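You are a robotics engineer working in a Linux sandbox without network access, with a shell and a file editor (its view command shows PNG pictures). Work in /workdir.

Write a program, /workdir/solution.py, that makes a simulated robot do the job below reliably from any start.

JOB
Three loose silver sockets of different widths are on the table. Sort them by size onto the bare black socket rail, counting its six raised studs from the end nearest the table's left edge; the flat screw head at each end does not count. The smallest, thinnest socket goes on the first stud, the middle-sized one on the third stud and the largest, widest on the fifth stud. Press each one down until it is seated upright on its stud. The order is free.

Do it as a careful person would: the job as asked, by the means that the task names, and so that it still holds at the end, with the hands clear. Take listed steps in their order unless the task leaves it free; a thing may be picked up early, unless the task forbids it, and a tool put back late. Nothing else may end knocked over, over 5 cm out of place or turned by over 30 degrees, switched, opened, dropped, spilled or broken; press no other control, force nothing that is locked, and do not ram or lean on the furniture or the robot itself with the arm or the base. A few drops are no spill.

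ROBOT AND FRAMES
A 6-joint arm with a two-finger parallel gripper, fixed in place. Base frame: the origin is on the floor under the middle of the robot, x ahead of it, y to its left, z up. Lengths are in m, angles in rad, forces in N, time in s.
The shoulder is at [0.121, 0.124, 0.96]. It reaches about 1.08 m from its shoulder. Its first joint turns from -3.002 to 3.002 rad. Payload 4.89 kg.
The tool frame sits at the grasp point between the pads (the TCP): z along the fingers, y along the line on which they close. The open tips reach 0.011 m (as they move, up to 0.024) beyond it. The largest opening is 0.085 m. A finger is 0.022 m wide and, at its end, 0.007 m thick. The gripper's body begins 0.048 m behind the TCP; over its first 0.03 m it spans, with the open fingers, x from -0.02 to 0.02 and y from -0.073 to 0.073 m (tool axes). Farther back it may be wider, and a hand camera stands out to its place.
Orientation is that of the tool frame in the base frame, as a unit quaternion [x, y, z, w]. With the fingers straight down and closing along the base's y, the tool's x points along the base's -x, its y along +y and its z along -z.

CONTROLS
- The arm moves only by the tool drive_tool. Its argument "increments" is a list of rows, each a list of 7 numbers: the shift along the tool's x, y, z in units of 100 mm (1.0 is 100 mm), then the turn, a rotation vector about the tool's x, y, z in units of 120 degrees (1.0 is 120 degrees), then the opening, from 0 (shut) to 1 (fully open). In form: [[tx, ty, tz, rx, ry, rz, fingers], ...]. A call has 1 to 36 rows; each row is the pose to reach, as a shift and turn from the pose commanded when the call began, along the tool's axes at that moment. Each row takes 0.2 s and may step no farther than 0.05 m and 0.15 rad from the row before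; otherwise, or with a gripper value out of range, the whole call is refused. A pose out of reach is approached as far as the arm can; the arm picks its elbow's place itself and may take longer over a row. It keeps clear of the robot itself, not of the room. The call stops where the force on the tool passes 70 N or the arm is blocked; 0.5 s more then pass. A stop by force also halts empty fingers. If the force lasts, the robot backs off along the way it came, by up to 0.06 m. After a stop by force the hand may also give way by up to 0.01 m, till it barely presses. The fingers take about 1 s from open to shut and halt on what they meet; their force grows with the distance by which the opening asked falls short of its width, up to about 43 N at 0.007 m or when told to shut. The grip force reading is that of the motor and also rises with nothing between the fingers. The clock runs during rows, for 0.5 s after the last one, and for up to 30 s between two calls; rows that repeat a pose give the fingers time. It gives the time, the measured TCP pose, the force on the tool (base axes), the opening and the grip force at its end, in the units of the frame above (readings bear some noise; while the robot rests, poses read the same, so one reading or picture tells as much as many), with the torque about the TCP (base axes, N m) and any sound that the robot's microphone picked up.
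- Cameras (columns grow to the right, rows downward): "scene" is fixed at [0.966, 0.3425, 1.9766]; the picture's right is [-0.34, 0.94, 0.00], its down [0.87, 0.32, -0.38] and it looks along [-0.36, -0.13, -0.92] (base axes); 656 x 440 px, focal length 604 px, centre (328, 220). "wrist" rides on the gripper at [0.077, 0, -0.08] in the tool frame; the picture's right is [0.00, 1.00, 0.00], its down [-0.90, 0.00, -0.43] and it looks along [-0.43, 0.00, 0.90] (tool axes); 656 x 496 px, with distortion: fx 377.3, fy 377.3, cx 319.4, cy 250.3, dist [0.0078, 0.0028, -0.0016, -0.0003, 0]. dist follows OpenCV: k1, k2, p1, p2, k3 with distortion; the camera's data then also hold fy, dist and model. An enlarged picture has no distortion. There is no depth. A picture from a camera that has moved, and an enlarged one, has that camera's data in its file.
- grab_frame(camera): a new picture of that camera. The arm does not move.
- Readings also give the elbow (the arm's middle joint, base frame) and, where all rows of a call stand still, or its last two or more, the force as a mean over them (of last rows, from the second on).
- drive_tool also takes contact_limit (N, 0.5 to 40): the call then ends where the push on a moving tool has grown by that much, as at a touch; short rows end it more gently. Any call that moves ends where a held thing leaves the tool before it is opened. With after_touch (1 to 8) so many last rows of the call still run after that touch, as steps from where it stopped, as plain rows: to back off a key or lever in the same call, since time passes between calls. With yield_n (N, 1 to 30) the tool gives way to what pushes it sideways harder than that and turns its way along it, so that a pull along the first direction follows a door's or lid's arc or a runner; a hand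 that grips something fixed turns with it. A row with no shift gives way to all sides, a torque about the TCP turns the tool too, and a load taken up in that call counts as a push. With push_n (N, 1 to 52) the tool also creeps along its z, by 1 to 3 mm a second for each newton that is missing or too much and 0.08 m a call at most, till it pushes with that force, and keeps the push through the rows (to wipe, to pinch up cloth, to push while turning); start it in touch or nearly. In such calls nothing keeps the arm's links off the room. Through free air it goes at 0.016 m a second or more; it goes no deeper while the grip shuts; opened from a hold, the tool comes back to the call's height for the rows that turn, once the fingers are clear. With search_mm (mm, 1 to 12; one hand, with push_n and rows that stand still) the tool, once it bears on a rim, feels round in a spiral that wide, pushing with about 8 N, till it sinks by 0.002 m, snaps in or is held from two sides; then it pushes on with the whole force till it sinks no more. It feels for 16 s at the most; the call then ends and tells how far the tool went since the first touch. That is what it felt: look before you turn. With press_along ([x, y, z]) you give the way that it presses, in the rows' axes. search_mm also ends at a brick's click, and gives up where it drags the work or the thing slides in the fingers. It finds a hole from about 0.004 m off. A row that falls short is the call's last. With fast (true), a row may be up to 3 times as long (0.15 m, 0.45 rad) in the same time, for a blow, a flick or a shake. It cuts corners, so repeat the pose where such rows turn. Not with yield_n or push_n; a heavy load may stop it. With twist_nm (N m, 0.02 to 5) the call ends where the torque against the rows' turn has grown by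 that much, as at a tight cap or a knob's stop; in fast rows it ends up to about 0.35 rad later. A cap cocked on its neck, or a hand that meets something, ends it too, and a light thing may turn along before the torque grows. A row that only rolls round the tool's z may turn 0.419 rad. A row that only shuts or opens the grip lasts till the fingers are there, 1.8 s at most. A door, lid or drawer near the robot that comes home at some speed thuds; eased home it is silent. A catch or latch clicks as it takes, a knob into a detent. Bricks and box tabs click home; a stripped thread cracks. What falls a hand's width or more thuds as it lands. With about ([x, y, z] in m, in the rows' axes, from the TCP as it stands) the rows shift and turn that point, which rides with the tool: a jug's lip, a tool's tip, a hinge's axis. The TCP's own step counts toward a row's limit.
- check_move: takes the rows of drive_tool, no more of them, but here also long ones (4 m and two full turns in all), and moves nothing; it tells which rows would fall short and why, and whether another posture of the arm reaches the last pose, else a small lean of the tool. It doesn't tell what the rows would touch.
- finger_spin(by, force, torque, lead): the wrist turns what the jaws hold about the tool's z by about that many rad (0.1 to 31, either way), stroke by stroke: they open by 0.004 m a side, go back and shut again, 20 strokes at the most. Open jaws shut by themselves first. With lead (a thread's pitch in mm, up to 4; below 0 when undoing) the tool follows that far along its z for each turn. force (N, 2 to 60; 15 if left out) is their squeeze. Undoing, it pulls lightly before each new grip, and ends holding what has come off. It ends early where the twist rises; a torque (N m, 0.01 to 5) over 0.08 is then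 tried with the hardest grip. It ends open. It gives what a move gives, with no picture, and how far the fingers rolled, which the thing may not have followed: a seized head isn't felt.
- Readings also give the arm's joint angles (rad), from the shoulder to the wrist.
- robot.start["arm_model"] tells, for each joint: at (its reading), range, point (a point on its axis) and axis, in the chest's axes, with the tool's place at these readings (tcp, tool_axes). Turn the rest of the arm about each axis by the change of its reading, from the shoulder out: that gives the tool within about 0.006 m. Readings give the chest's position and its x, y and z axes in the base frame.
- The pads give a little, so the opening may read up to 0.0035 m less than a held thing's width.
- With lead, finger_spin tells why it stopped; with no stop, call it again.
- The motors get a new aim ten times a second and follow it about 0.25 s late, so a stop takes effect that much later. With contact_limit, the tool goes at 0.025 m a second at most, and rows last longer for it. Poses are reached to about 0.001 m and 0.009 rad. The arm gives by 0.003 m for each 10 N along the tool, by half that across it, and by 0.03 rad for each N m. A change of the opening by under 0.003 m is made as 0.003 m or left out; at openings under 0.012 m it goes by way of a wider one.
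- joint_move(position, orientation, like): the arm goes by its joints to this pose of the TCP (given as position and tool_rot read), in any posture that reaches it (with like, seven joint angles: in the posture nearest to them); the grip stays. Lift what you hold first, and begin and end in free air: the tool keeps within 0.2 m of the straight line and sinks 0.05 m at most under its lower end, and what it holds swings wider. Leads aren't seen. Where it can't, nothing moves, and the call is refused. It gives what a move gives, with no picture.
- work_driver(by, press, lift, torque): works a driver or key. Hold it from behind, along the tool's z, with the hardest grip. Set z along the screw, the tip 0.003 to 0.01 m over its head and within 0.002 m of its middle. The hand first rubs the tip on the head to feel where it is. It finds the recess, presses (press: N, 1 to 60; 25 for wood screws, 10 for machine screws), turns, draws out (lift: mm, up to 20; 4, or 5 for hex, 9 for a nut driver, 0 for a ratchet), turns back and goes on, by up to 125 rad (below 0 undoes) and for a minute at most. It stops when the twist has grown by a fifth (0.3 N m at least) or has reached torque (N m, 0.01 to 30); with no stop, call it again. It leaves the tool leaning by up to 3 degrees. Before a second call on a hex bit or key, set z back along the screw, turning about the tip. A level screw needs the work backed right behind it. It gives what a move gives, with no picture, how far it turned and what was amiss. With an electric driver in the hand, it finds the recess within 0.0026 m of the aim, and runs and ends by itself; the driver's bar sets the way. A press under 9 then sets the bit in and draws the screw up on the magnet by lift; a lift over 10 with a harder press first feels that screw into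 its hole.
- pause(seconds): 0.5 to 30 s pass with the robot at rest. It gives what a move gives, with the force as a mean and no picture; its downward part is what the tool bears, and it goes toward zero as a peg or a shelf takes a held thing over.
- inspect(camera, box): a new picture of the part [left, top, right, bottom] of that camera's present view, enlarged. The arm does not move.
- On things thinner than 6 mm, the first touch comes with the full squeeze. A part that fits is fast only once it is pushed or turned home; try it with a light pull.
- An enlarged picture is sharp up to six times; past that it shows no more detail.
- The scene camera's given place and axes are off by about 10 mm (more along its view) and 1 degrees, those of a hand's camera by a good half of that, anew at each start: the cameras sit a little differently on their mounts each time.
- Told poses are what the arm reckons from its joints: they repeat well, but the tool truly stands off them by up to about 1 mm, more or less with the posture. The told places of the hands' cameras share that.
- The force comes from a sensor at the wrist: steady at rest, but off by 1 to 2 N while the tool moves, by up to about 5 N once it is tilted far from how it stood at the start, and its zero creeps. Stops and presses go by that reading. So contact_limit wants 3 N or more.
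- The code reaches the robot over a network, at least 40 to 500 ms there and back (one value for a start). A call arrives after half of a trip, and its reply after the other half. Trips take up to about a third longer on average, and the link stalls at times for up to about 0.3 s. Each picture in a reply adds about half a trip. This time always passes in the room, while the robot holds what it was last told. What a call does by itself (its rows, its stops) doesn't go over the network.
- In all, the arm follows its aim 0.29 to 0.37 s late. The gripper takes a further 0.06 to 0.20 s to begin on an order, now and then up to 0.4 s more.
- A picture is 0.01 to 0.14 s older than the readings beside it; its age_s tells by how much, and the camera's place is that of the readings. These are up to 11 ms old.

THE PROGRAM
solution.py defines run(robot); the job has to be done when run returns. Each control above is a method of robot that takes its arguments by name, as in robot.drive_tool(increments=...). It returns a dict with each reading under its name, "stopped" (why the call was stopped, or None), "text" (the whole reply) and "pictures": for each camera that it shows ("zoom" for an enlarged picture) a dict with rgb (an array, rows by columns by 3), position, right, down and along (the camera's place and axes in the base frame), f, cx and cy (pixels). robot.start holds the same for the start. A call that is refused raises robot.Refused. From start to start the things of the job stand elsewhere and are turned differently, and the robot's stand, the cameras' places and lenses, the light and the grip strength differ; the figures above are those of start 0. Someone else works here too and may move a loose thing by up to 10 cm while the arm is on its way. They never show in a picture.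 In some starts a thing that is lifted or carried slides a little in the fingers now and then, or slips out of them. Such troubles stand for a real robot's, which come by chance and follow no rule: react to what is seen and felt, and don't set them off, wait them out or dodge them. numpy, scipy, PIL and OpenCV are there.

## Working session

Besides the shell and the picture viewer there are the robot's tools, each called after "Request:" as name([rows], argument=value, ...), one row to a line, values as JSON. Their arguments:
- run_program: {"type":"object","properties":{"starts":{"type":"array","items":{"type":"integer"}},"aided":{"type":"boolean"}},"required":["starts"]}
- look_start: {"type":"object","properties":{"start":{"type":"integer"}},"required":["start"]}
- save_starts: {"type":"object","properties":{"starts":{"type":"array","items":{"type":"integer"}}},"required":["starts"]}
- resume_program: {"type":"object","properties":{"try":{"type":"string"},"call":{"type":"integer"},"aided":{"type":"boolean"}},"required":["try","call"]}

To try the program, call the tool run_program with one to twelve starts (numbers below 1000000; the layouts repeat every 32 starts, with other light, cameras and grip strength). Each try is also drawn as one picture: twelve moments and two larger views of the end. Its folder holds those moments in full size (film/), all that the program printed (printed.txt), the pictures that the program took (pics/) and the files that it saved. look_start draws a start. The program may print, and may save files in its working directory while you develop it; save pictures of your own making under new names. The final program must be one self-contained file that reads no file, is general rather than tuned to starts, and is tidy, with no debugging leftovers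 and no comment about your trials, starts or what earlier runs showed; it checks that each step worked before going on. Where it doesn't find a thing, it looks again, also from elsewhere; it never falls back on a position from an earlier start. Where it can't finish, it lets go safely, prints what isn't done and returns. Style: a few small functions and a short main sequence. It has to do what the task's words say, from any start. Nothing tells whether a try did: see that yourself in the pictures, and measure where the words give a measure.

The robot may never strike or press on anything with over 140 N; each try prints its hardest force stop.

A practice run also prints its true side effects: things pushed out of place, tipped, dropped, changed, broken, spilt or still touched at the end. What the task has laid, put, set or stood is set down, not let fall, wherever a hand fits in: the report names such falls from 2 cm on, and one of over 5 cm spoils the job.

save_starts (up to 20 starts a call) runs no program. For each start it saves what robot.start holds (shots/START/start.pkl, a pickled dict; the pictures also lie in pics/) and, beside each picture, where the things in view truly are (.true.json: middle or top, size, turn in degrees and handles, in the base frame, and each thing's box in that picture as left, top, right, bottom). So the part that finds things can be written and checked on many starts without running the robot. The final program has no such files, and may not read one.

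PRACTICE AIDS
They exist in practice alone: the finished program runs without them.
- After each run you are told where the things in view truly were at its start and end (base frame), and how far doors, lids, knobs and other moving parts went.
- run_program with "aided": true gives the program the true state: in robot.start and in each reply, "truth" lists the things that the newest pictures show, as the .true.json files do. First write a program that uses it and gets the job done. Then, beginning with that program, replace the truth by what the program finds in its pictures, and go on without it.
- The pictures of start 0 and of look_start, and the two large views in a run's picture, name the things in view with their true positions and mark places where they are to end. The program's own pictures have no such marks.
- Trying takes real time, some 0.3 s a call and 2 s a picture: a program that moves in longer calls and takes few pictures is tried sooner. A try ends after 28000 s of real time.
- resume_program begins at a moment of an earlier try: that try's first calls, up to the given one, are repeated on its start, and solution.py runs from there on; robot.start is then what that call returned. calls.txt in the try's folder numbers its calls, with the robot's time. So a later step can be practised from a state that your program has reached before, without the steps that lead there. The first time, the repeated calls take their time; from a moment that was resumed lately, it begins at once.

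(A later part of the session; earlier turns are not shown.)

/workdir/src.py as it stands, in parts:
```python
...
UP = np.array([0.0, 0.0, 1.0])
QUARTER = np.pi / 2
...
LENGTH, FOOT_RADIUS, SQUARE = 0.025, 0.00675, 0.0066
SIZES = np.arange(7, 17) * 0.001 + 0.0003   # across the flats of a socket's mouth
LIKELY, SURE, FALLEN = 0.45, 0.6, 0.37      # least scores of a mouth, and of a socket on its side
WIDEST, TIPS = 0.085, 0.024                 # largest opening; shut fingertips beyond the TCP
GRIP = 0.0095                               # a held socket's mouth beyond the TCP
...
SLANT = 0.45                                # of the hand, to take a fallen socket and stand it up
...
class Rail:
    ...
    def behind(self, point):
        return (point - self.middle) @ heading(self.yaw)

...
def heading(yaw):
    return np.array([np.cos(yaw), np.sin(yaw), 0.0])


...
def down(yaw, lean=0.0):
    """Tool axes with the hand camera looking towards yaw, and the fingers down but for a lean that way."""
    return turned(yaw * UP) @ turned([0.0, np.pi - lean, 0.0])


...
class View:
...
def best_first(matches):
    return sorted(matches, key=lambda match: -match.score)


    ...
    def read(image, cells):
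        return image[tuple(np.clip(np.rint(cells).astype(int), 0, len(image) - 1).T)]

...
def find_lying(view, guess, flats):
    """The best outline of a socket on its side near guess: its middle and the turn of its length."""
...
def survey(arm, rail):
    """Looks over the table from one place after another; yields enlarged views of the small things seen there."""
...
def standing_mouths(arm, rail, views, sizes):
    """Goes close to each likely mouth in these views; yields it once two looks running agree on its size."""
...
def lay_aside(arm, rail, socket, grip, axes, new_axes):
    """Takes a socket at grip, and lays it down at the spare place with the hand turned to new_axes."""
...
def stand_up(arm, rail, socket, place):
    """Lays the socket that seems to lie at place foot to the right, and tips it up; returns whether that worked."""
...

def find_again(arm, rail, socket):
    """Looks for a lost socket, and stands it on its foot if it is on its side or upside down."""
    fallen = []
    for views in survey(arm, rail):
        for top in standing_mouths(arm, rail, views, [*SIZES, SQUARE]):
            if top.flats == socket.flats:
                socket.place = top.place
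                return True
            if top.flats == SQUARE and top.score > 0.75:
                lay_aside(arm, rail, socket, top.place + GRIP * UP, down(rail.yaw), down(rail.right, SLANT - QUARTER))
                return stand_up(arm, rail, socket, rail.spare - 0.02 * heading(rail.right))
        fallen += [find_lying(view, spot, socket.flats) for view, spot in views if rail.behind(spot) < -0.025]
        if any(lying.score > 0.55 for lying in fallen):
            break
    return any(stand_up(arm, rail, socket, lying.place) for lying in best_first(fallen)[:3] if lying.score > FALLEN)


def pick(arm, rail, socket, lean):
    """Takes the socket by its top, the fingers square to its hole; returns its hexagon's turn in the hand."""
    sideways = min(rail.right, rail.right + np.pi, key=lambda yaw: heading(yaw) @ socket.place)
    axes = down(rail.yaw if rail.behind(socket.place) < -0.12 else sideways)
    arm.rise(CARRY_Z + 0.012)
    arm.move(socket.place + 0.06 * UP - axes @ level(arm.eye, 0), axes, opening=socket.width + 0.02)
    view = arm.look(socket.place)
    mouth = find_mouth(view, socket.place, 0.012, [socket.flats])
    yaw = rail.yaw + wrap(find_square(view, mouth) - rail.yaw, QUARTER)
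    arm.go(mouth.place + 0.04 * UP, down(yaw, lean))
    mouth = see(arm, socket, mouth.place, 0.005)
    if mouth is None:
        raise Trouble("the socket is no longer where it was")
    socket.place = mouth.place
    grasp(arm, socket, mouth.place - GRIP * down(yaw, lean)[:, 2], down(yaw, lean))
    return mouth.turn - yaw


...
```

```bash
cd /workdir; python3 - <<'E'
import glob,re,collections,numpy as np
S=collections.defaultdict(list)
for d in sorted(glob.glob('runs/01[5-9]_*')+glob.glob('runs/02*')):
    try: T=open(d+'/trace.txt').read().split('\n')
    except: continue
    tag=None; n=0
    for l in T:
        if l and not l.startswith(' ') and not l.startswith('PRINT'): tag=l.split()[0]; n=0
        m=re.match(r'\s+find_mouth ([\d.]+) \[.*?\] ([\d.]+)',l)
        if m:
            n+=1
            if tag in('check','press','pick','line_up'): S[(tag,min(n,2) if tag!='check' else 0)].append((float(m[1]),d[5:],m[2]))
for k,v in S.items():
    v.sort(); a=np.array([x[0] for x in v]); print(k,len(v),'low:',(a<0.4).sum(),'max of low',a[a<0.4].max() if (a<0.4).any() else None,[x for x in v if x[0]>=0.4][:5],np.median(a))
E
```

```text
('pick', 1) 156 low: 3 max of low 0.08 [(0.52, '027_start24', '12.3'), (0.54, '015_start245', '12.3'), (0.54, '023_start21', '12.3'), (0.55, '021_start21', '12.3'), (0.57, '025_start21', '12.3')] 0.71
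('pick', 2) 156 low: 3 max of low 0.12 [(0.65, '015_start29', '8.3'), (0.66, '015_start132', '8.3'), (0.7, '020_start100002', '8.3'), (0.7, '021_start1003', '12.3'), (0.7, '021_start21', '12.3')] 0.81
('line_up', 1) 120 low: 0 max of low None [(0.61, '020_start100002', '8.3'), (0.61, '025_start26', '8.3'), (0.61, '026_start14', '8.3'), (0.62, '015_start132', '8.3'), (0.62, '023_start20', '8.3')] 0.76
('line_up', 2) 118 low: 0 max of low None [(0.54, '020_start1003', '12.3'), (0.62, '027_start17', '12.3'), (0.71, '021_start13', '14.3'), (0.72, '027_start13', '14.3'), (0.73, '027_start10', '8.3')] 0.8
('press', 1) 118 low: 0 max of low None [(0.68, '021_start13', '8.3'), (0.71, '027_start13', '8.3'), (0.72, '021_start20', '14.3'), (0.72, '027_start10', '14.3'), (0.73, '020_start100002', '8.3')] 0.78
('check', 0) 261 low: 58 max of low 0.2 [(0.7, '027_start17', '8.3'), (0.72, '015_start30', '8.3'), (0.72, '015_start5012', '8.3'), (0.72, '026_start5', '8.3'), (0.72, '026_start5', '8.3')] 0.8
```

```bash
cd /workdir; python3 - <<'E'
s=open('src.py').read()
a=s.index('def find_again('); b=s.index('def pick(')
s=s[:a]+'''def turn_over(arm, rail, socket, foot):
    """Lays a socket that stands on its mouth down on its side, and then stands it up."""
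    socket.place = foot
    lay_aside(arm, rail, socket, foot + GRIP * UP, down(rail.yaw), down(rail.right, SLANT - QUARTER))
    return stand_up(arm, rail, socket, rail.spare - 0.02 * heading(rail.right))


def find_again(arm, rail, socket):
    """Looks for a lost socket and, if it has fallen over, stands it up; returns whether that worked."""
    fallen = []
    for views in survey(arm, rail):
        for top in standing_mouths(arm, rail, views, [*SIZES, SQUARE]):
            if top.flats == socket.flats:
                socket.place = top.place
                return True
            if top.flats == SQUARE and top.score > UPTURNED:
                return turn_over(arm, rail, socket, top.place)
        fallen += [find_lying(view, spot, socket.flats) for view, spot in views if rail.behind(spot) < -0.025]
        if any(lying.score > SURELY_FALLEN for lying in fallen):
            break
    return any(stand_up(arm, rail, socket, lying.place) for lying in best_first(fallen)[:3] if lying.score > FALLEN)


'''+s[b:]
s=s.replace('''LIKELY, SURE, FALLEN = 0.45, 0.6, 0.37      # least scores of a mouth, and of a socket on its side
''','''LIKELY, SURE, UPTURNED = 0.45, 0.6, 0.75    # least scores of a mouth, and of a foot that points up
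FALLEN, SURELY_FALLEN = 0.37, 0.55          # least scores of a socket on its side
''')
open('src.py','w').write(s)
E
awk 'length>120' src.py; python3 -m pyflakes src.py 2>&1 | head; sed -n '/^def grasp/,/^def pick/p' src.py; grep -n -i -E "start [0-9]|trial|debug|earlier|open\(|pickle|truth" src.py; cp src.py src_v6.py; cp src.py solution.py; python3 -c "import solution"; wc -l solution.py
```

```text
python3.13: No module named pyflakes
def grasp(arm, socket, grip, axes):
    """Comes down with the TCP to grip, shuts the fingers on the socket and lifts it."""
    arm.go(grip + 0.02 * UP, axes, within=0.001, opening=socket.width + 0.02)
    arm.lower(grip[2], step=0.004)
    if arm.place[2] > grip[2] + 0.004:
        raise Trouble("something is in the fingers' way")
    arm.move(opening=0, rest=2)
    if abs(arm.reading["width"] - socket.width) > 0.002:
        arm.move(opening=socket.width + 0.02, rest=2)
        raise Trouble("the grip missed")
    arm.go(level(arm.place, CARRY_Z), step=0.015)


def let_go(arm, socket):
    """Sets a held socket down at its place, and draws the open hand up and upright."""
    if arm.holds():
        arm.rise(CARRY_Z)
        arm.move(level(socket.place, CARRY_Z), step=0.025)
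        arm.lower(TABLE_Z + 0.015)
    arm.move(opening=socket.width + 0.02, rest=2)
    arm.rise(CARRY_Z + 0.02)
    arm.move(axes=down(np.arctan2(-arm.axes[0, 1], arm.axes[1, 1])))


def lay_aside(arm, rail, socket, grip, axes, new_axes):
    """Takes a socket at grip, and lays it down at the spare place with the hand turned to new_axes."""
    arm.go(arm.place, down(rail.yaw))
    grasp(arm, socket, grip, axes)
    socket.place = rail.spare
    arm.go(level(rail.spare, CARRY_Z), down(rail.yaw), step=0.025)
    arm.go(arm.place, new_axes)
    let_go(arm, socket)


def tip_up(arm, rail, socket, way):
    """Looks at a lying socket's near end; if that is its mouth, takes it there aslant and sets it on its foot."""
    end = socket.place - LENGTH / 2 * heading(way)
    arm.go(level(end, TABLE_Z + 0.06), down(way, SLANT))
    view = arm.look(end)
    score, dip = max((find_mouth(view, end, 0.007, [socket.flats], axes=down(way, QUARTER - dip)).score, dip)
                     for dip in (0.0, 0.12, 0.24))
    if score < FALLEN:
        return False
    grip = level(end + 0.0015 * heading(way), TABLE_Z + TIPS + 0.004)
    grasp(arm, socket, grip, down(way, SLANT))
    arm.go(level(socket.place, CARRY_Z), down(rail.right, SLANT - QUARTER + dip))
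    let_go(arm, socket)
    socket.place = level(socket.place - (grip - end)[2] * heading(rail.right), TABLE_Z + LENGTH)
    return True


def stand_up(arm, rail, socket, place):
    """Lays the socket that seems to lie at place foot to the right, and tips it up; returns whether that worked."""
    for turn in (0.0, -0.5, 0.5, -0.25, 0.25):
        arm.go(level(place, CARRY_Z), down(rail.yaw + turn), opening=socket.width + 0.02)
        lying = find_lying(arm.look(place, 70), place, socket.flats)
        if lying.score < FALLEN or not rail.leaves_room(lying.place):
            continue
        socket.place, way, skew = lying.place, lying.turn, wrap(lying.turn - rail.right, np.pi)
        if np.linalg.norm(lying.place - rail.spare) < 0.04 and abs(skew) < 0.5:
            if tip_up(arm, rail, socket, rail.right + skew):
                return True
            way = rail.right + skew + np.pi
        yaw = rail.yaw + wrap(way - rail.yaw, np.pi)
        grip = level(lying.place, TABLE_Z + TIPS + 0.002)
        lay_aside(arm, rail, socket, grip, down(yaw), down(yaw + rail.right - way))
        place = rail.spare
    return False


def turn_over(arm, rail, socket, foot):
    """Lays a socket that stands on its mouth down on its side, and then stands it up."""
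    socket.place = foot
    lay_aside(arm, rail, socket, foot + GRIP * UP, down(rail.yaw), down(rail.right, SLANT - QUARTER))
    return stand_up(arm, rail, socket, rail.spare - 0.02 * heading(rail.right))


def find_again(arm, rail, socket):
    """Looks for a lost socket and, if it has fallen over, stands it up; returns whether that worked."""
    fallen = []
    for views in survey(arm, rail):
        for top in standing_mouths(arm, rail, views, [*SIZES, SQUARE]):
            if top.flats == socket.flats:
                socket.place = top.place
                return True
            if top.flats == SQUARE and top.score > UPTURNED:
                return turn_over(arm, rail, socket, top.place)
        fallen += [find_lying(view, spot, socket.flats) for view, spot in views if rail.behind(spot) < -0.025]
        if any(lying.score > SURELY_FALLEN for lying in fallen):
            break
    return any(stand_up(arm, rail, socket, lying.place) for lying in best_first(fallen)[:3] if lying.score > FALLEN)


def pick(arm, rail, socket, lean):
712 solution.py
```

Request:
run_program(starts=[410013,410014,410015,410016,410017,410018,410019,410020,410021,410022,410023,410024])

```text
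start 410013: the program ran to its end; ended at 182 s after 121 calls; force stops 0; side effects: none; picture: runs/028_start410013/film.png
truly, at the start (base frame, m): socket middle [0.151, 0.592, 0.732], turned 22.0 degrees; socket stud middle [0.282, 0.812, 0.728], turned 0.0 degrees; socket middle [0.076, 0.64, 0.732], turned 15.0 degrees; socket stud middle [0.348, 0.812, 0.728], turned 0.0 degrees; socket middle [0.31, 0.737, 0.732], turned 90.0 degrees; socket stud middle [0.414, 0.812, 0.728], turned 0.0 degrees; nut middle [0.526, 0.795, 0.724], turned 0.0 degrees; nut middle [0.554, 0.801, 0.724], turned 25.0 degrees; spanner middle [0.12, 0.775, 0.723], turned 3.0 degrees; bolt middle [0.366, 0.865, 0.729], turned 10.0 degrees; bolt middle [0.441, 0.865, 0.729], turned 35.0 degrees
truly, at the end (base frame, m): socket middle [0.282, 0.812, 0.742], turned -1.0 degrees; socket stud middle [0.282, 0.812, 0.728], turned 0.0 degrees; socket middle [0.348, 0.812, 0.742], turned 1.0 degrees; socket stud middle [0.348, 0.812, 0.728], turned 0.0 degrees; socket middle [0.414, 0.812, 0.742], turned 90.0 degrees; socket stud middle [0.414, 0.812, 0.728], turned 0.0 degrees; bolt middle [0.366, 0.865, 0.729], turned 10.0 degrees; bolt middle [0.441, 0.865, 0.729], turned 35.0 degrees; air valve lever middle [0.303, 0.93, 0.927], turned to 0.0 degrees (shut 0.0, open 90.0); nut middle [0.526, 0.795, 0.724], turned 0.0 degrees; air line plug middle [0.505, 0.916, 0.726], turned 0.0 degrees; nut middle [0.554, 0.801, 0.724], turned 25.0 degrees; pressure knob middle [0.22, 0.977, 0.962], turned to 135.0 degrees (shut 0.0, open 270.0); hex key middle [0.57, 0.93, 0.722], turned -50.0 degrees; spanner middle [0.13, 0.83, 0.724], turned 8.0 degrees; spanner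 middle [0.12, 0.775, 0.723], turned 3.0 degrees
truly, parts that move: air valve lever turns from 0 (shut) to 90 (open) degrees: 0 at the start, 0 to 0 on the way, 0 at the end; pressure knob turns from 0 (shut) to 270 (open) degrees: 135 at the start, 135 to 135 on the way, 135 at the end
All three sockets are seated.

start 410014: the program ran to its end; ended at 158 s after 119 calls; force stops 0; side effects: none; picture: runs/028_start410014/film.png
truly, at the start (base frame, m): socket middle [0.225, 0.657, 0.732], turned -128.0 degrees; socket stud middle [0.232, 0.862, 0.728], turned 0.0 degrees; socket middle [0.025, 0.713, 0.732], turned 93.0 degrees; socket stud middle [0.298, 0.862, 0.728], turned 0.0 degrees; socket middle [0.284, 0.683, 0.732], turned -11.0 degrees; socket stud middle [0.364, 0.862, 0.728], turned 0.0 degrees
truly, at the end (base frame, m): socket middle [0.232, 0.862, 0.742], turned -89.0 degrees; socket stud middle [0.232, 0.862, 0.728], turned 0.0 degrees; socket middle [0.298, 0.862, 0.742], turned 85.0 degrees; socket stud middle [0.298, 0.862, 0.728], turned 0.0 degrees; socket middle [0.364, 0.862, 0.742], turned 0.0 degrees; socket stud middle [0.364, 0.862, 0.728], turned 0.0 degrees; bolt middle [0.31, 0.915, 0.729], turned 10.0 degrees; bolt middle [0.385, 0.915, 0.729], turned 35.0 degrees; air valve lever middle [0.253, 0.98, 0.927], turned to 0.0 degrees (shut 0.0, open 90.0); nut middle [0.47, 0.845, 0.724], turned 0.0 degrees; nut middle [0.498, 0.851, 0.724], turned 25.0 degrees; air line plug middle [0.455, 0.966, 0.726], turned 0.0 degrees; nut middle [0.526, 0.857, 0.724], turned 50.0 degrees; spanner middle [0.08, 0.88, 0.724], turned 8.0 degrees; spanner middle [0.07, 0.825, 0.723], turned 3.0 degrees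; hex key middle [0.52, 0.98, 0.722], turned -50.0 degrees
truly, parts that move: air valve lever turns from 0 (shut) to 90 (open) degrees: 0 at the start, 0 to 0 on the way, 0 at the end; drain cock turns from 0 (shut) to 90 (open) degrees: 0 at the start, 0 to 0 on the way, 0 at the end
All three sockets are seated.

start 410015: the program ran to its end; ended at 206 s after 119 calls; force stops 0; side effects: none; picture: runs/028_start410015/film.png
truly, at the start (base frame, m): socket middle [0.33, 0.54, 0.732], turned -127.0 degrees; socket stud middle [0.232, 0.812, 0.728], turned 0.0 degrees; socket middle [0.161, 0.658, 0.732], turned -2.0 degrees; socket stud middle [0.298, 0.812, 0.728], turned 0.0 degrees; socket middle [0.356, 0.665, 0.732], turned -51.0 degrees; socket stud middle [0.364, 0.812, 0.728], turned 0.0 degrees; spanner middle [0.07, 0.775, 0.723], turned 3.0 degrees; spanner middle [0.08, 0.83, 0.724], turned 8.0 degrees; air valve lever middle [0.253, 0.93, 0.927], turned to 0.0 degrees (shut 0.0, open 90.0); bolt middle [0.326, 0.865, 0.729], turned 10.0 degrees; bolt middle [0.401, 0.865, 0.729], turned 35.0 degrees
truly, at the end (base frame, m): socket middle [0.232, 0.812, 0.742], turned -89.0 degrees; socket stud middle [0.232, 0.812, 0.728], turned 0.0 degrees; socket middle [0.298, 0.812, 0.742], turned 4.0 degrees; socket stud middle [0.298, 0.812, 0.728], turned 0.0 degrees; socket middle [0.364, 0.812, 0.742], turned -85.0 degrees; socket stud middle [0.364, 0.812, 0.728], turned 0.0 degrees; bolt middle [0.326, 0.865, 0.729], turned 10.0 degrees; bolt middle [0.401, 0.865, 0.729], turned 35.0 degrees; air valve lever middle [0.253, 0.93, 0.927], turned to 0.0 degrees (shut 0.0, open 90.0); nut middle [0.486, 0.795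, 0.724], turned 0.0 degrees; air line plug middle [0.455, 0.916, 0.726], turned 0.0 degrees; nut middle [0.514, 0.801, 0.724], turned 25.0 degrees; nut middle [0.542, 0.807, 0.724], turned 50.0 degrees; spanner middle [0.08, 0.83, 0.724], turned 8.0 degrees; hex key middle [0.52, 0.93, 0.722], turned -50.0 degrees; spanner middle [0.07, 0.775, 0.723], turned 3.0 degrees
truly, parts that move: air valve lever turns from 0 (shut) to 90 (open) degrees: 0 at the start, 0 to 0 on the way, 0 at the end; drain cock turns from 0 (shut) to 90 (open) degrees: 0 at the start, 0 to 0 on the way, 0 at the end
All three sockets are seated.

start 410016: the program ran to its end; ended at 182 s after 121 calls; force stops 0; side effects: none; picture: runs/028_start410016/film.png
truly, at the start (base frame, m): socket middle [0.41, 0.359, 0.732], turned 159.0 degrees; socket stud middle [0.703, 0.446, 0.728], turned -45.0 degrees; socket middle [0.394, 0.459, 0.732], turned -93.0 degrees; socket stud middle [0.749, 0.399, 0.728], turned -45.0 degrees; socket middle [0.616, 0.406, 0.732], turned 178.0 degrees; socket stud middle [0.796, 0.352, 0.728], turned -45.0 degrees
truly, at the end (base frame, m): socket middle [0.703, 0.446, 0.742], turned 135.0 degrees; socket stud middle [0.703, 0.446, 0.728], turned -45.0 degrees; socket middle [0.749, 0.399, 0.742], turned -140.0 degrees; socket stud middle [0.749, 0.399, 0.728], turned -45.0 degrees; socket middle [0.796, 0.352, 0.742], turned 140.0 degrees; socket stud middle [0.796, 0.352, 0.728], turned -45.0 degrees; bolt middle [0.827, 0.396, 0.729], turned -10.0 degrees; bolt middle [0.774, 0.449, 0.729], turned -35.0 degrees; air valve lever middle [0.801, 0.515, 0.927], turned to 0.0 degrees (shut 0.0, open 90.0); nut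 middle [0.838, 0.287, 0.724], turned -45.0 degrees; nut middle [0.862, 0.271, 0.724], turned -20.0 degrees; nut middle [0.886, 0.256, 0.724], turned 5.0 degrees; pressure knob middle [0.775, 0.606, 0.962], turned to 135.0 degrees (shut 0.0, open 270.0); spanner middle [0.608, 0.566, 0.724], turned -37.0 degrees; hex key middle [0.99, 0.326, 0.722], turned -95.0 degrees; spanner middle [0.562, 0.534, 0.723], turned -42.0 degrees
truly, parts that move: air valve lever turns from 0 (shut) to 90 (open) degrees: 0 at the start, 0 to 0 on the way, 0 at the end; pressure knob turns from 0 (shut) to 270 (open) degrees: 135 at the start, 135 to 135 on the way, 135 at the end; compressor switch turns from 0 (shut) to 90 (open) degrees: 0 at the start, 0 to 0 on the way, 0 at the end; safety valve ring slides from 0 (shut) to 8 (open) mm: -0 at the start, -0 to -0 on the way, -0 at the end; drain cock turns from 0 (shut) to 90 (open) degrees: 0 at the start, 0 to 0 on the way, 0 at the end
All three sockets are seated.

start 410017: the program ran to its end; ended at 163 s after 123 calls; force stops 0; side effects: none; picture: runs/028_start410017/film.png
truly, at the start (base frame, m): socket middle [0.089, 0.654, 0.732], turned 8.0 degrees; socket stud middle [0.232, 0.812, 0.728], turned 0.0 degrees; socket middle [0.01, 0.729, 0.732], turned 135.0 degrees; socket stud middle [0.298, 0.812, 0.728], turned 0.0 degrees; socket middle [0.244, 0.764, 0.732], turned 151.0 degrees; socket stud middle [0.364, 0.812, 0.728], turned 0.0 degrees
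truly, at the end (base frame, m): socket middle [0.232, 0.812, 0.742], turned 1.0 degrees; socket stud middle [0.232, 0.812, 0.728], turned 0.0 degrees; socket middle [0.298, 0.812, 0.742], turned 91.0 degrees; socket stud middle [0.298, 0.812, 0.728], turned 0.0 degrees; socket middle [0.364, 0.812, 0.742], turned -180.0 degrees; socket stud middle [0.364, 0.812, 0.728], turned 0.0 degrees; bolt middle [0.355, 0.887, 0.729], turned 35.0 degrees; bolt middle [0.28, 0.887, 0.729], turned 10.0 degrees; air valve lever middle [0.253, 0.93, 0.927], turned to 0.0 degrees (shut 0.0, open 90.0); nut middle [0.44, 0.817, 0.724], turned 0.0 degrees; nut middle [0.468, 0.823, 0.724], turned 25.0 degrees; nut middle [0.496, 0.829, 0.724], turned 50.0 degrees; pressure knob middle [0.17, 0.977, 0.962], turned to 135.0 degrees (shut 0.0, open 270.0); spanner middle [0.08, 0.83, 0.724], turned 8.0 degrees; hex key middle [0.52, 0.93, 0.722], turned -50.0 degrees; spanner middle [0.07, 0.775, 0.723], turned 3.0 degrees
truly, parts that move: air valve lever turns from 0 (shut) to 90 (open) degrees: 0 at the start, 0 to 0 on the way, 0 at the end; pressure knob turns from 0 (shut) to 270 (open) degrees: 135 at the start, 135 to 135 on the way, 135 at the end; compressor switch turns from 0 (shut) to 90 (open) degrees: 0 at the start, 0 to 0 on the way, 0 at the end; safety valve ring slides from 0 (shut) to 8 (open) mm: -0 at the start, -0 to -0 on the way, -0 at the end; drain cock turns from 0 (shut) to 90 (open) degrees: 0 at the start, 0 to 0 on the way, 0 at the end
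All three sockets are seated.

start 410018: the program ran to its end; ended at 182 s after 123 calls; force stops 0; side effects: none; picture: runs/028_start410018/film.png
truly, at the start (base frame, m): socket middle [0.191, 0.505, 0.732], turned 85.0 degrees; socket stud middle [0.232, 0.762, 0.728], turned 0.0 degrees; socket middle [0.017, 0.613, 0.732], turned -108.0 degrees; socket stud middle [0.298, 0.762, 0.728], turned 0.0 degrees; socket middle [0.278, 0.631, 0.732], turned -150.0 degrees; socket stud middle [0.364, 0.762, 0.728], turned 0.0 degrees; nut middle [0.44, 0.734, 0.724], turned 0.0 degrees; nut middle [0.468, 0.74, 0.724], turned 25.0 degrees
truly, at the end (base frame, m): socket middle [0.232, 0.762, 0.742], turned 91.0 degrees; socket stud middle [0.232, 0.762, 0.728], turned 0.0 degrees; socket middle [0.298, 0.762, 0.742], turned -90.0 degrees; socket stud middle [0.298, 0.762, 0.728], turned 0.0 degrees; socket middle [0.364, 0.762, 0.742], turned 180.0 degrees; socket stud middle [0.364, 0.762, 0.728], turned 0.0 degrees; bolt middle [0.355, 0.804, 0.729], turned 35.0 degrees; bolt middle [0.28, 0.804, 0.729], turned 10.0 degrees; air valve lever middle [0.253, 0.88, 0.927], turned to 0.0 degrees (shut 0.0, open 90.0); nut middle [0.44, 0.734, 0.724], turned 0.0 degrees; nut middle [0.468, 0.74, 0.724], turned 25.0 degrees; nut middle [0.496, 0.746, 0.724], turned 50.0 degrees; air line plug middle [0.455, 0.866, 0.726], turned 0.0 degrees; pressure knob middle [0.17, 0.927, 0.962], turned to 135.0 degrees (shut 0.0, open 270.0); spanner middle [0.08, 0.78, 0.724], turned 8.0 degrees; hex key middle [0.52, 0.88, 0.722], turned -50.0 degrees
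truly, parts that move: air valve lever turns from 0 (shut) to 90 (open) degrees: 0 at the start, 0 to 0 on the way, 0 at the end; pressure knob turns from 0 (shut) to 270 (open) degrees: 135 at the start, 135 to 135 on the way, 135 at the end; compressor switch turns from 0 (shut) to 90 (open) degrees: 0 at the start, 0 to 0 on the way, 0 at the end; safety valve ring slides from 0 (shut) to 8 (open) mm: -0 at the start, -0 to -0 on the way, -0 at the end; drain cock turns from 0 (shut) to 90 (open) degrees: 0 at the start, 0 to 0 on the way, 0 at the end
All three sockets are seated.

start 410019: the program ran to its end; ended at 160 s after 125 calls; force stops 0; side effects: none; picture: runs/028_start410019/film.png
truly, at the start (base frame, m): socket middle [0.217, 0.492, 0.732], turned 98.0 degrees; socket stud middle [0.232, 0.762, 0.728], turned 0.0 degrees; socket middle [0.041, 0.575, 0.732], turned 126.0 degrees; socket stud middle [0.298, 0.762, 0.728], turned 0.0 degrees; socket middle [0.234, 0.622, 0.732], turned 118.0 degrees; socket stud middle [0.364, 0.762, 0.728], turned 0.0 degrees; spanner middle [0.07, 0.725, 0.723], turned 3.0 degrees
truly, at the end (base frame, m): socket middle [0.232, 0.762, 0.742], turned 90.0 degrees; socket stud middle [0.232, 0.762, 0.728], turned 0.0 degrees; socket middle [0.298, 0.762, 0.742], turned 85.0 degrees; socket stud middle [0.298, 0.762, 0.728], turned 0.0 degrees; socket middle [0.364, 0.762, 0.742], turned 91.0 degrees; socket stud middle [0.364, 0.762, 0.728], turned 0.0 degrees; bolt middle [0.33, 0.815, 0.729], turned 10.0 degrees; air valve lever middle [0.253, 0.88, 0.927], turned to 0.0 degrees (shut 0.0, open 90.0); bolt middle [0.405, 0.815, 0.729], turned 35.0 degrees; nut middle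 [0.49, 0.745, 0.724], turned 0.0 degrees; air line plug middle [0.455, 0.866, 0.726], turned 0.0 degrees; nut middle [0.518, 0.751, 0.724], turned 25.0 degrees; pressure knob middle [0.17, 0.927, 0.962], turned to 135.0 degrees (shut 0.0, open 270.0); nut middle [0.546, 0.757, 0.724], turned 50.0 degrees; spanner middle [0.08, 0.78, 0.724], turned 8.0 degrees; hex key middle [0.52, 0.88, 0.722], turned -50.0 degrees
truly, parts that move: air valve lever turns from 0 (shut) to 90 (open) degrees: 0 at the start, 0 to 0 on the way, 0 at the end; pressure knob turns from 0 (shut) to 270 (open) degrees: 135 at the start, 135 to 135 on the way, 135 at the end; compressor switch turns from 0 (shut) to 90 (open) degrees: 0 at the start, 0 to 0 on the way, 0 at the end; safety valve ring slides from 0 (shut) to 8 (open) mm: -0 at the start, -0 to -0 on the way, -0 at the end; drain cock turns from 0 (shut) to 90 (open) degrees: 0 at the start, 0 to 0 on the way, 0 at the end
All three sockets are seated.

start 410020: the program ran to its end; ended at 215 s after 124 calls; force stops 0; side effects: none; picture: runs/028_start410020/film.png
truly, at the start (base frame, m): socket middle [0.159, 0.482, 0.732], turned 113.0 degrees; socket stud middle [0.182, 0.762, 0.728], turned 0.0 degrees; socket middle [0.055, 0.623, 0.732], turned 106.0 degrees; socket stud middle [0.248, 0.762, 0.728], turned 0.0 degrees; socket middle [0.245, 0.532, 0.732], turned -49.0 degrees; socket stud middle [0.314, 0.762, 0.728], turned 0.0 degrees
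truly, at the end (base frame, m): socket middle [0.182, 0.762, 0.742], turned 91.0 degrees; socket stud middle [0.182, 0.762, 0.728], turned 0.0 degrees; socket middle [0.248, 0.762, 0.742], turned 86.0 degrees; socket stud middle [0.248, 0.762, 0.728], turned 0.0 degrees; socket middle [0.314, 0.762, 0.742], turned -90.0 degrees; socket stud middle [0.314, 0.762, 0.728], turned 0.0 degrees; bolt middle [0.278, 0.815, 0.729], turned 10.0 degrees; bolt middle [0.353, 0.815, 0.729], turned 35.0 degrees; air valve lever middle [0.203, 0.88, 0.927], turned to 0.0 degrees (shut 0.0, open 90.0); nut middle [0.438, 0.745, 0.724], turned 0.0 degrees; nut middle [0.466, 0.751, 0.724], turned 25.0 degrees; nut middle [0.494, 0.757, 0.724], turned 50.0 degrees; hex key middle [0.47, 0.88, 0.722], turned -50.0 degrees; spanner middle [0.03, 0.78, 0.724], turned 8.0 degrees; spanner middle [0.02, 0.725, 0.723], turned 3.0 degrees; washer middle [0.55, 0.75, 0.721], turned 0.0 degrees
truly, parts that move: air valve lever turns from 0 (shut) to 90 (open) degrees: 0 at the start, 0 to 0 on the way, 0 at the end; drain cock turns from 0 (shut) to 90 (open) degrees: 0 at the start, 0 to 0 on the way, 0 at the end
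All three sockets are seated.

start 410021: the program ran to its end; ended at 178 s after 121 calls; force stops 0; side effects: none; picture: runs/028_start410021/film.png
truly, at the start (base frame, m): socket middle [0.161, 0.505, 0.732], turned -2.0 degrees; socket stud middle [0.232, 0.762, 0.728], turned 0.0 degrees; socket middle [0.133, 0.646, 0.732], turned 76.0 degrees; socket stud middle [0.298, 0.762, 0.728], turned 0.0 degrees; socket middle [0.198, 0.58, 0.732], turned 81.0 degrees; socket stud middle [0.364, 0.762, 0.728], turned 0.0 degrees; spanner middle [0.07, 0.725, 0.723], turned 3.0 degrees; spanner middle [0.08, 0.78, 0.724], turned 8.0 degrees; compressor switch middle [0.012, 0.883, 0.908], turned to 0.0 degrees (shut 0.0, open 90.0)
truly, at the end (base frame, m): socket middle [0.232, 0.762, 0.742], turned 0.0 degrees; socket stud middle [0.232, 0.762, 0.728], turned 0.0 degrees; socket middle [0.298, 0.762, 0.742], turned 90.0 degrees; socket stud middle [0.298, 0.762, 0.728], turned 0.0 degrees; socket middle [0.364, 0.762, 0.742], turned 90.0 degrees; socket stud middle [0.364, 0.762, 0.728], turned 0.0 degrees; bolt middle [0.313, 0.815, 0.729], turned 10.0 degrees; bolt middle [0.388, 0.815, 0.729], turned 35.0 degrees; air valve lever middle [0.253, 0.88, 0.927], turned to 0.0 degrees (shut 0.0, open 90.0); nut middle [0.473, 0.745, 0.724], turned 0.0 degrees; air line plug middle [0.455, 0.866, 0.726], turned 0.0 degrees; nut middle [0.501, 0.751, 0.724], turned 25.0 degrees; pressure knob middle [0.17, 0.927, 0.962], turned to 135.0 degrees (shut 0.0, open 270.0); spanner middle [0.08, 0.78, 0.724], turned 8.0 degrees; spanner middle [0.07, 0.725, 0.723], turned 3.0 degrees; hex key middle [0.52, 0.88, 0.722], turned -50.0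 degrees
truly, parts that move: compressor switch turns from 0 (shut) to 90 (open) degrees: 0 at the start, 0 to 0 on the way, 0 at the end; air valve lever turns from 0 (shut) to 90 (open) degrees: 0 at the start, 0 to 0 on the way, 0 at the end; pressure knob turns from 0 (shut) to 270 (open) degrees: 135 at the start, 135 to 135 on the way, 135 at the end; safety valve ring slides from 0 (shut) to 8 (open) mm: -0 at the start, -0 to -0 on the way, -0 at the end; drain cock turns from 0 (shut) to 90 (open) degrees: 0 at the start, 0 to 0 on the way, 0 at the end
All three sockets are seated.

start 410022: the program ran to its end; ended at 191 s after 129 calls; force stops 0; side effects: none; picture: runs/028_start410022/film.png
truly, at the start (base frame, m): socket middle [0.126, 0.593, 0.732], turned 21.0 degrees; socket stud middle [0.282, 0.812, 0.728], turned 0.0 degrees; socket middle [0.071, 0.668, 0.732], turned -101.0 degrees; socket stud middle [0.348, 0.812, 0.728], turned 0.0 degrees; socket middle [0.335, 0.63, 0.732], turned -104.0 degrees; socket stud middle [0.414, 0.812, 0.728], turned 0.0 degrees; spanner middle [0.12, 0.775, 0.723], turned 3.0 degrees
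truly, at the end (base frame, m): socket middle [0.282, 0.812, 0.742], turned -1.0 degrees; socket stud middle [0.282, 0.812, 0.728], turned 0.0 degrees; socket middle [0.348, 0.812, 0.742], turned -89.0 degrees; socket stud middle [0.348, 0.812, 0.728], turned 0.0 degrees; socket middle [0.414, 0.812, 0.742], turned -85.0 degrees; socket stud middle [0.414, 0.812, 0.728], turned 0.0 degrees; air valve lever middle [0.303, 0.93, 0.927], turned to 0.0 degrees (shut 0.0, open 90.0); bolt middle [0.405, 0.884, 0.729], turned 35.0 degrees; bolt middle [0.33, 0.884, 0.729], turned 10.0 degrees; nut middle [0.49, 0.814, 0.724], turned 0.0 degrees; nut middle [0.518, 0.82, 0.724], turned 25.0 degrees; nut middle [0.546, 0.826, 0.724], turned 50.0 degrees; air line plug middle [0.505, 0.916, 0.726], turned 0.0 degrees; pressure knob middle [0.22, 0.977, 0.962], turned to 135.0 degrees (shut 0.0, open 270.0); spanner middle [0.13, 0.83, 0.724], turned 8.0 degrees; spanner middle [0.12, 0.775, 0.723], turned 3.0 degrees
truly, parts that move: air valve lever turns from 0 (shut) to 90 (open) degrees: 0 at the start, 0 to 0 on the way, 0 at the end; pressure knob turns from 0 (shut) to 270 (open) degrees: 135 at the start, 135 to 135 on the way, 135 at the end; drain cock turns from 0 (shut) to 90 (open) degrees: 0 at the start, 0 to 0 on the way, 0 at the end; compressor switch turns from 0 (shut) to 90 (open) degrees: 0 at the start, 0 to 0 on the way, 0 at the end; safety valve ring slides from 0 (shut) to 8 (open) mm: -0 at the start, -0 to -0 on the way, -0 at the end
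All three sockets are seated.

start 410023: the program ran to its end; ended at 170 s after 120 calls; force stops 0; side effects: none; picture: runs/028_start410023/film.png
truly, at the start (base frame, m): socket middle [0.189, 0.608, 0.732], turned 125.0 degrees; socket stud middle [0.232, 0.812, 0.728], turned 0.0 degrees; socket middle [0.088, 0.713, 0.732], turned 82.0 degrees; socket stud middle [0.298, 0.812, 0.728], turned 0.0 degrees; socket middle [0.228, 0.63, 0.732], turned -76.0 degrees; socket stud middle [0.364, 0.812, 0.728], turned 0.0 degrees
truly, at the end (base frame, m): socket middle [0.232, 0.812, 0.742], turned 91.0 degrees; socket stud middle [0.232, 0.812, 0.728], turned 0.0 degrees; socket middle [0.298, 0.812, 0.742], turned 90.0 degrees; socket stud middle [0.298, 0.812, 0.728], turned 0.0 degrees; socket middle [0.364, 0.812, 0.742], turned -91.0 degrees; socket stud middle [0.364, 0.812, 0.728], turned 0.0 degrees; bolt middle [0.331, 0.865, 0.729], turned 10.0 degrees; bolt middle [0.406, 0.865, 0.729], turned 35.0 degrees; air valve lever middle [0.253, 0.93, 0.927], turned to 0.0 degrees (shut 0.0, open 90.0); nut middle [0.491, 0.795, 0.724], turned 0.0 degrees; air line plug middle [0.455, 0.916, 0.726], turned 0.0 degrees; nut middle [0.519, 0.801, 0.724], turned 25.0 degrees; pressure knob middle [0.17, 0.977, 0.962], turned to 135.0 degrees (shut 0.0, open 270.0); spanner middle [0.08, 0.83, 0.724], turned 8.0 degrees; hex key middle [0.52, 0.93, 0.722], turned -50.0 degrees; spanner middle [0.07, 0.775, 0.723], turned 3.0 degrees
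truly, parts that move: air valve lever turns from 0 (shut) to 90 (open) degrees: 0 at the start, 0 to 0 on the way, 0 at the end; pressure knob turns from 0 (shut) to 270 (open) degrees: 135 at the start, 135 to 135 on the way, 135 at the end; compressor switch turns from 0 (shut) to 90 (open) degrees: 0 at the start, 0 to 0 on the way, 0 at the end; safety valve ring slides from 0 (shut) to 8 (open) mm: -0 at the start, -0 to -0 on the way, -0 at the end; drain cock turns from 0 (shut) to 90 (open) degrees: 0 at the start, 0 to 0 on the way, 0 at the end
All three sockets are seated.

start 410024: the program ran to its end; ended at 174 s after 122 calls; force stops 0; side effects: none; picture: runs/028_start410024/film.png
truly, at the start (base frame, m): socket middle [0.108, 0.603, 0.732], turned 126.0 degrees; socket stud middle [0.232, 0.812, 0.728], turned 0.0 degrees; socket middle [-0.001, 0.682, 0.732], turned -157.0 degrees; socket stud middle [0.298, 0.812, 0.728], turned 0.0 degrees; socket middle [0.245, 0.74, 0.732], turned 116.0 degrees; socket stud middle [0.364, 0.812, 0.728], turned 0.0 degrees; spanner middle [0.07, 0.775, 0.723], turned 3.0 degrees; compressor switch middle [0.012, 0.933, 0.908], turned to 0.0 degrees (shut 0.0, open 90.0); spanner middle [0.08, 0.83, 0.724], turned 8.0 degrees; safety valve ring middle [0.04, 0.977, 0.979], slid to -0.0 (shut 0.0, open 0.008); drain cock middle [0.07, 0.931, 0.741], turned to 0.0 degrees (shut 0.0, open 90.0); pressure knob middle [0.17, 0.977, 0.962], turned to 135.0 degrees (shut 0.0, open 270.0); air valve lever middle [0.253, 0.93, 0.927], turned to 0.0 degrees (shut 0.0, open 90.0); bolt middle [0.28, 0.853, 0.729], turned 10.0 degrees
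truly, at the end (base frame, m): socket middle [0.232, 0.812, 0.742], turned 90.0 degrees; socket stud middle [0.232, 0.812, 0.728], turned 0.0 degrees; socket middle [0.298, 0.812, 0.742], turned -175.0 degrees; socket stud middle [0.298, 0.812, 0.728], turned 0.0 degrees; socket middle [0.364, 0.812, 0.742], turned 90.0 degrees; socket stud middle [0.364, 0.812, 0.728], turned 0.0 degrees; bolt middle [0.28, 0.853, 0.729], turned 10.0 degrees; bolt middle [0.355, 0.853, 0.729], turned 35.0 degrees; air valve lever middle [0.253, 0.93, 0.927], turned to 0.0 degrees (shut 0.0, open 90.0); nut middle [0.44, 0.783, 0.724], turned 0.0 degrees; nut middle [0.468, 0.789, 0.724], turned 25.0 degrees; nut middle [0.496, 0.795, 0.724], turned 50.0 degrees; air line plug middle [0.455, 0.916, 0.726], turned 0.0 degrees; pressure knob middle [0.17, 0.977, 0.962], turned to 135.0 degrees (shut 0.0, open 270.0); spanner middle [0.08, 0.83, 0.724], turned 8.0 degrees; spanner middle [0.07, 0.775, 0.723], turned 3.0 degrees
truly, parts that move: compressor switch turns from 0 (shut) to 90 (open) degrees: 0 at the start, 0 to 0 on the way, 0 at the end; safety valve ring slides from 0 (shut) to 8 (open) mm: -0 at the start, -0 to -0 on the way, -0 at the end; drain cock turns from 0 (shut) to 90 (open) degrees: 0 at the start, 0 to 0 on the way, 0 at the end; pressure knob turns from 0 (shut) to 270 (open) degrees: 135 at the start, 135 to 135 on the way, 135 at the end; air valve lever turns from 0 (shut) to 90 (open) degrees: 0 at the start, 0 to 0 on the way, 0 at the end
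All three sockets are seated.
```

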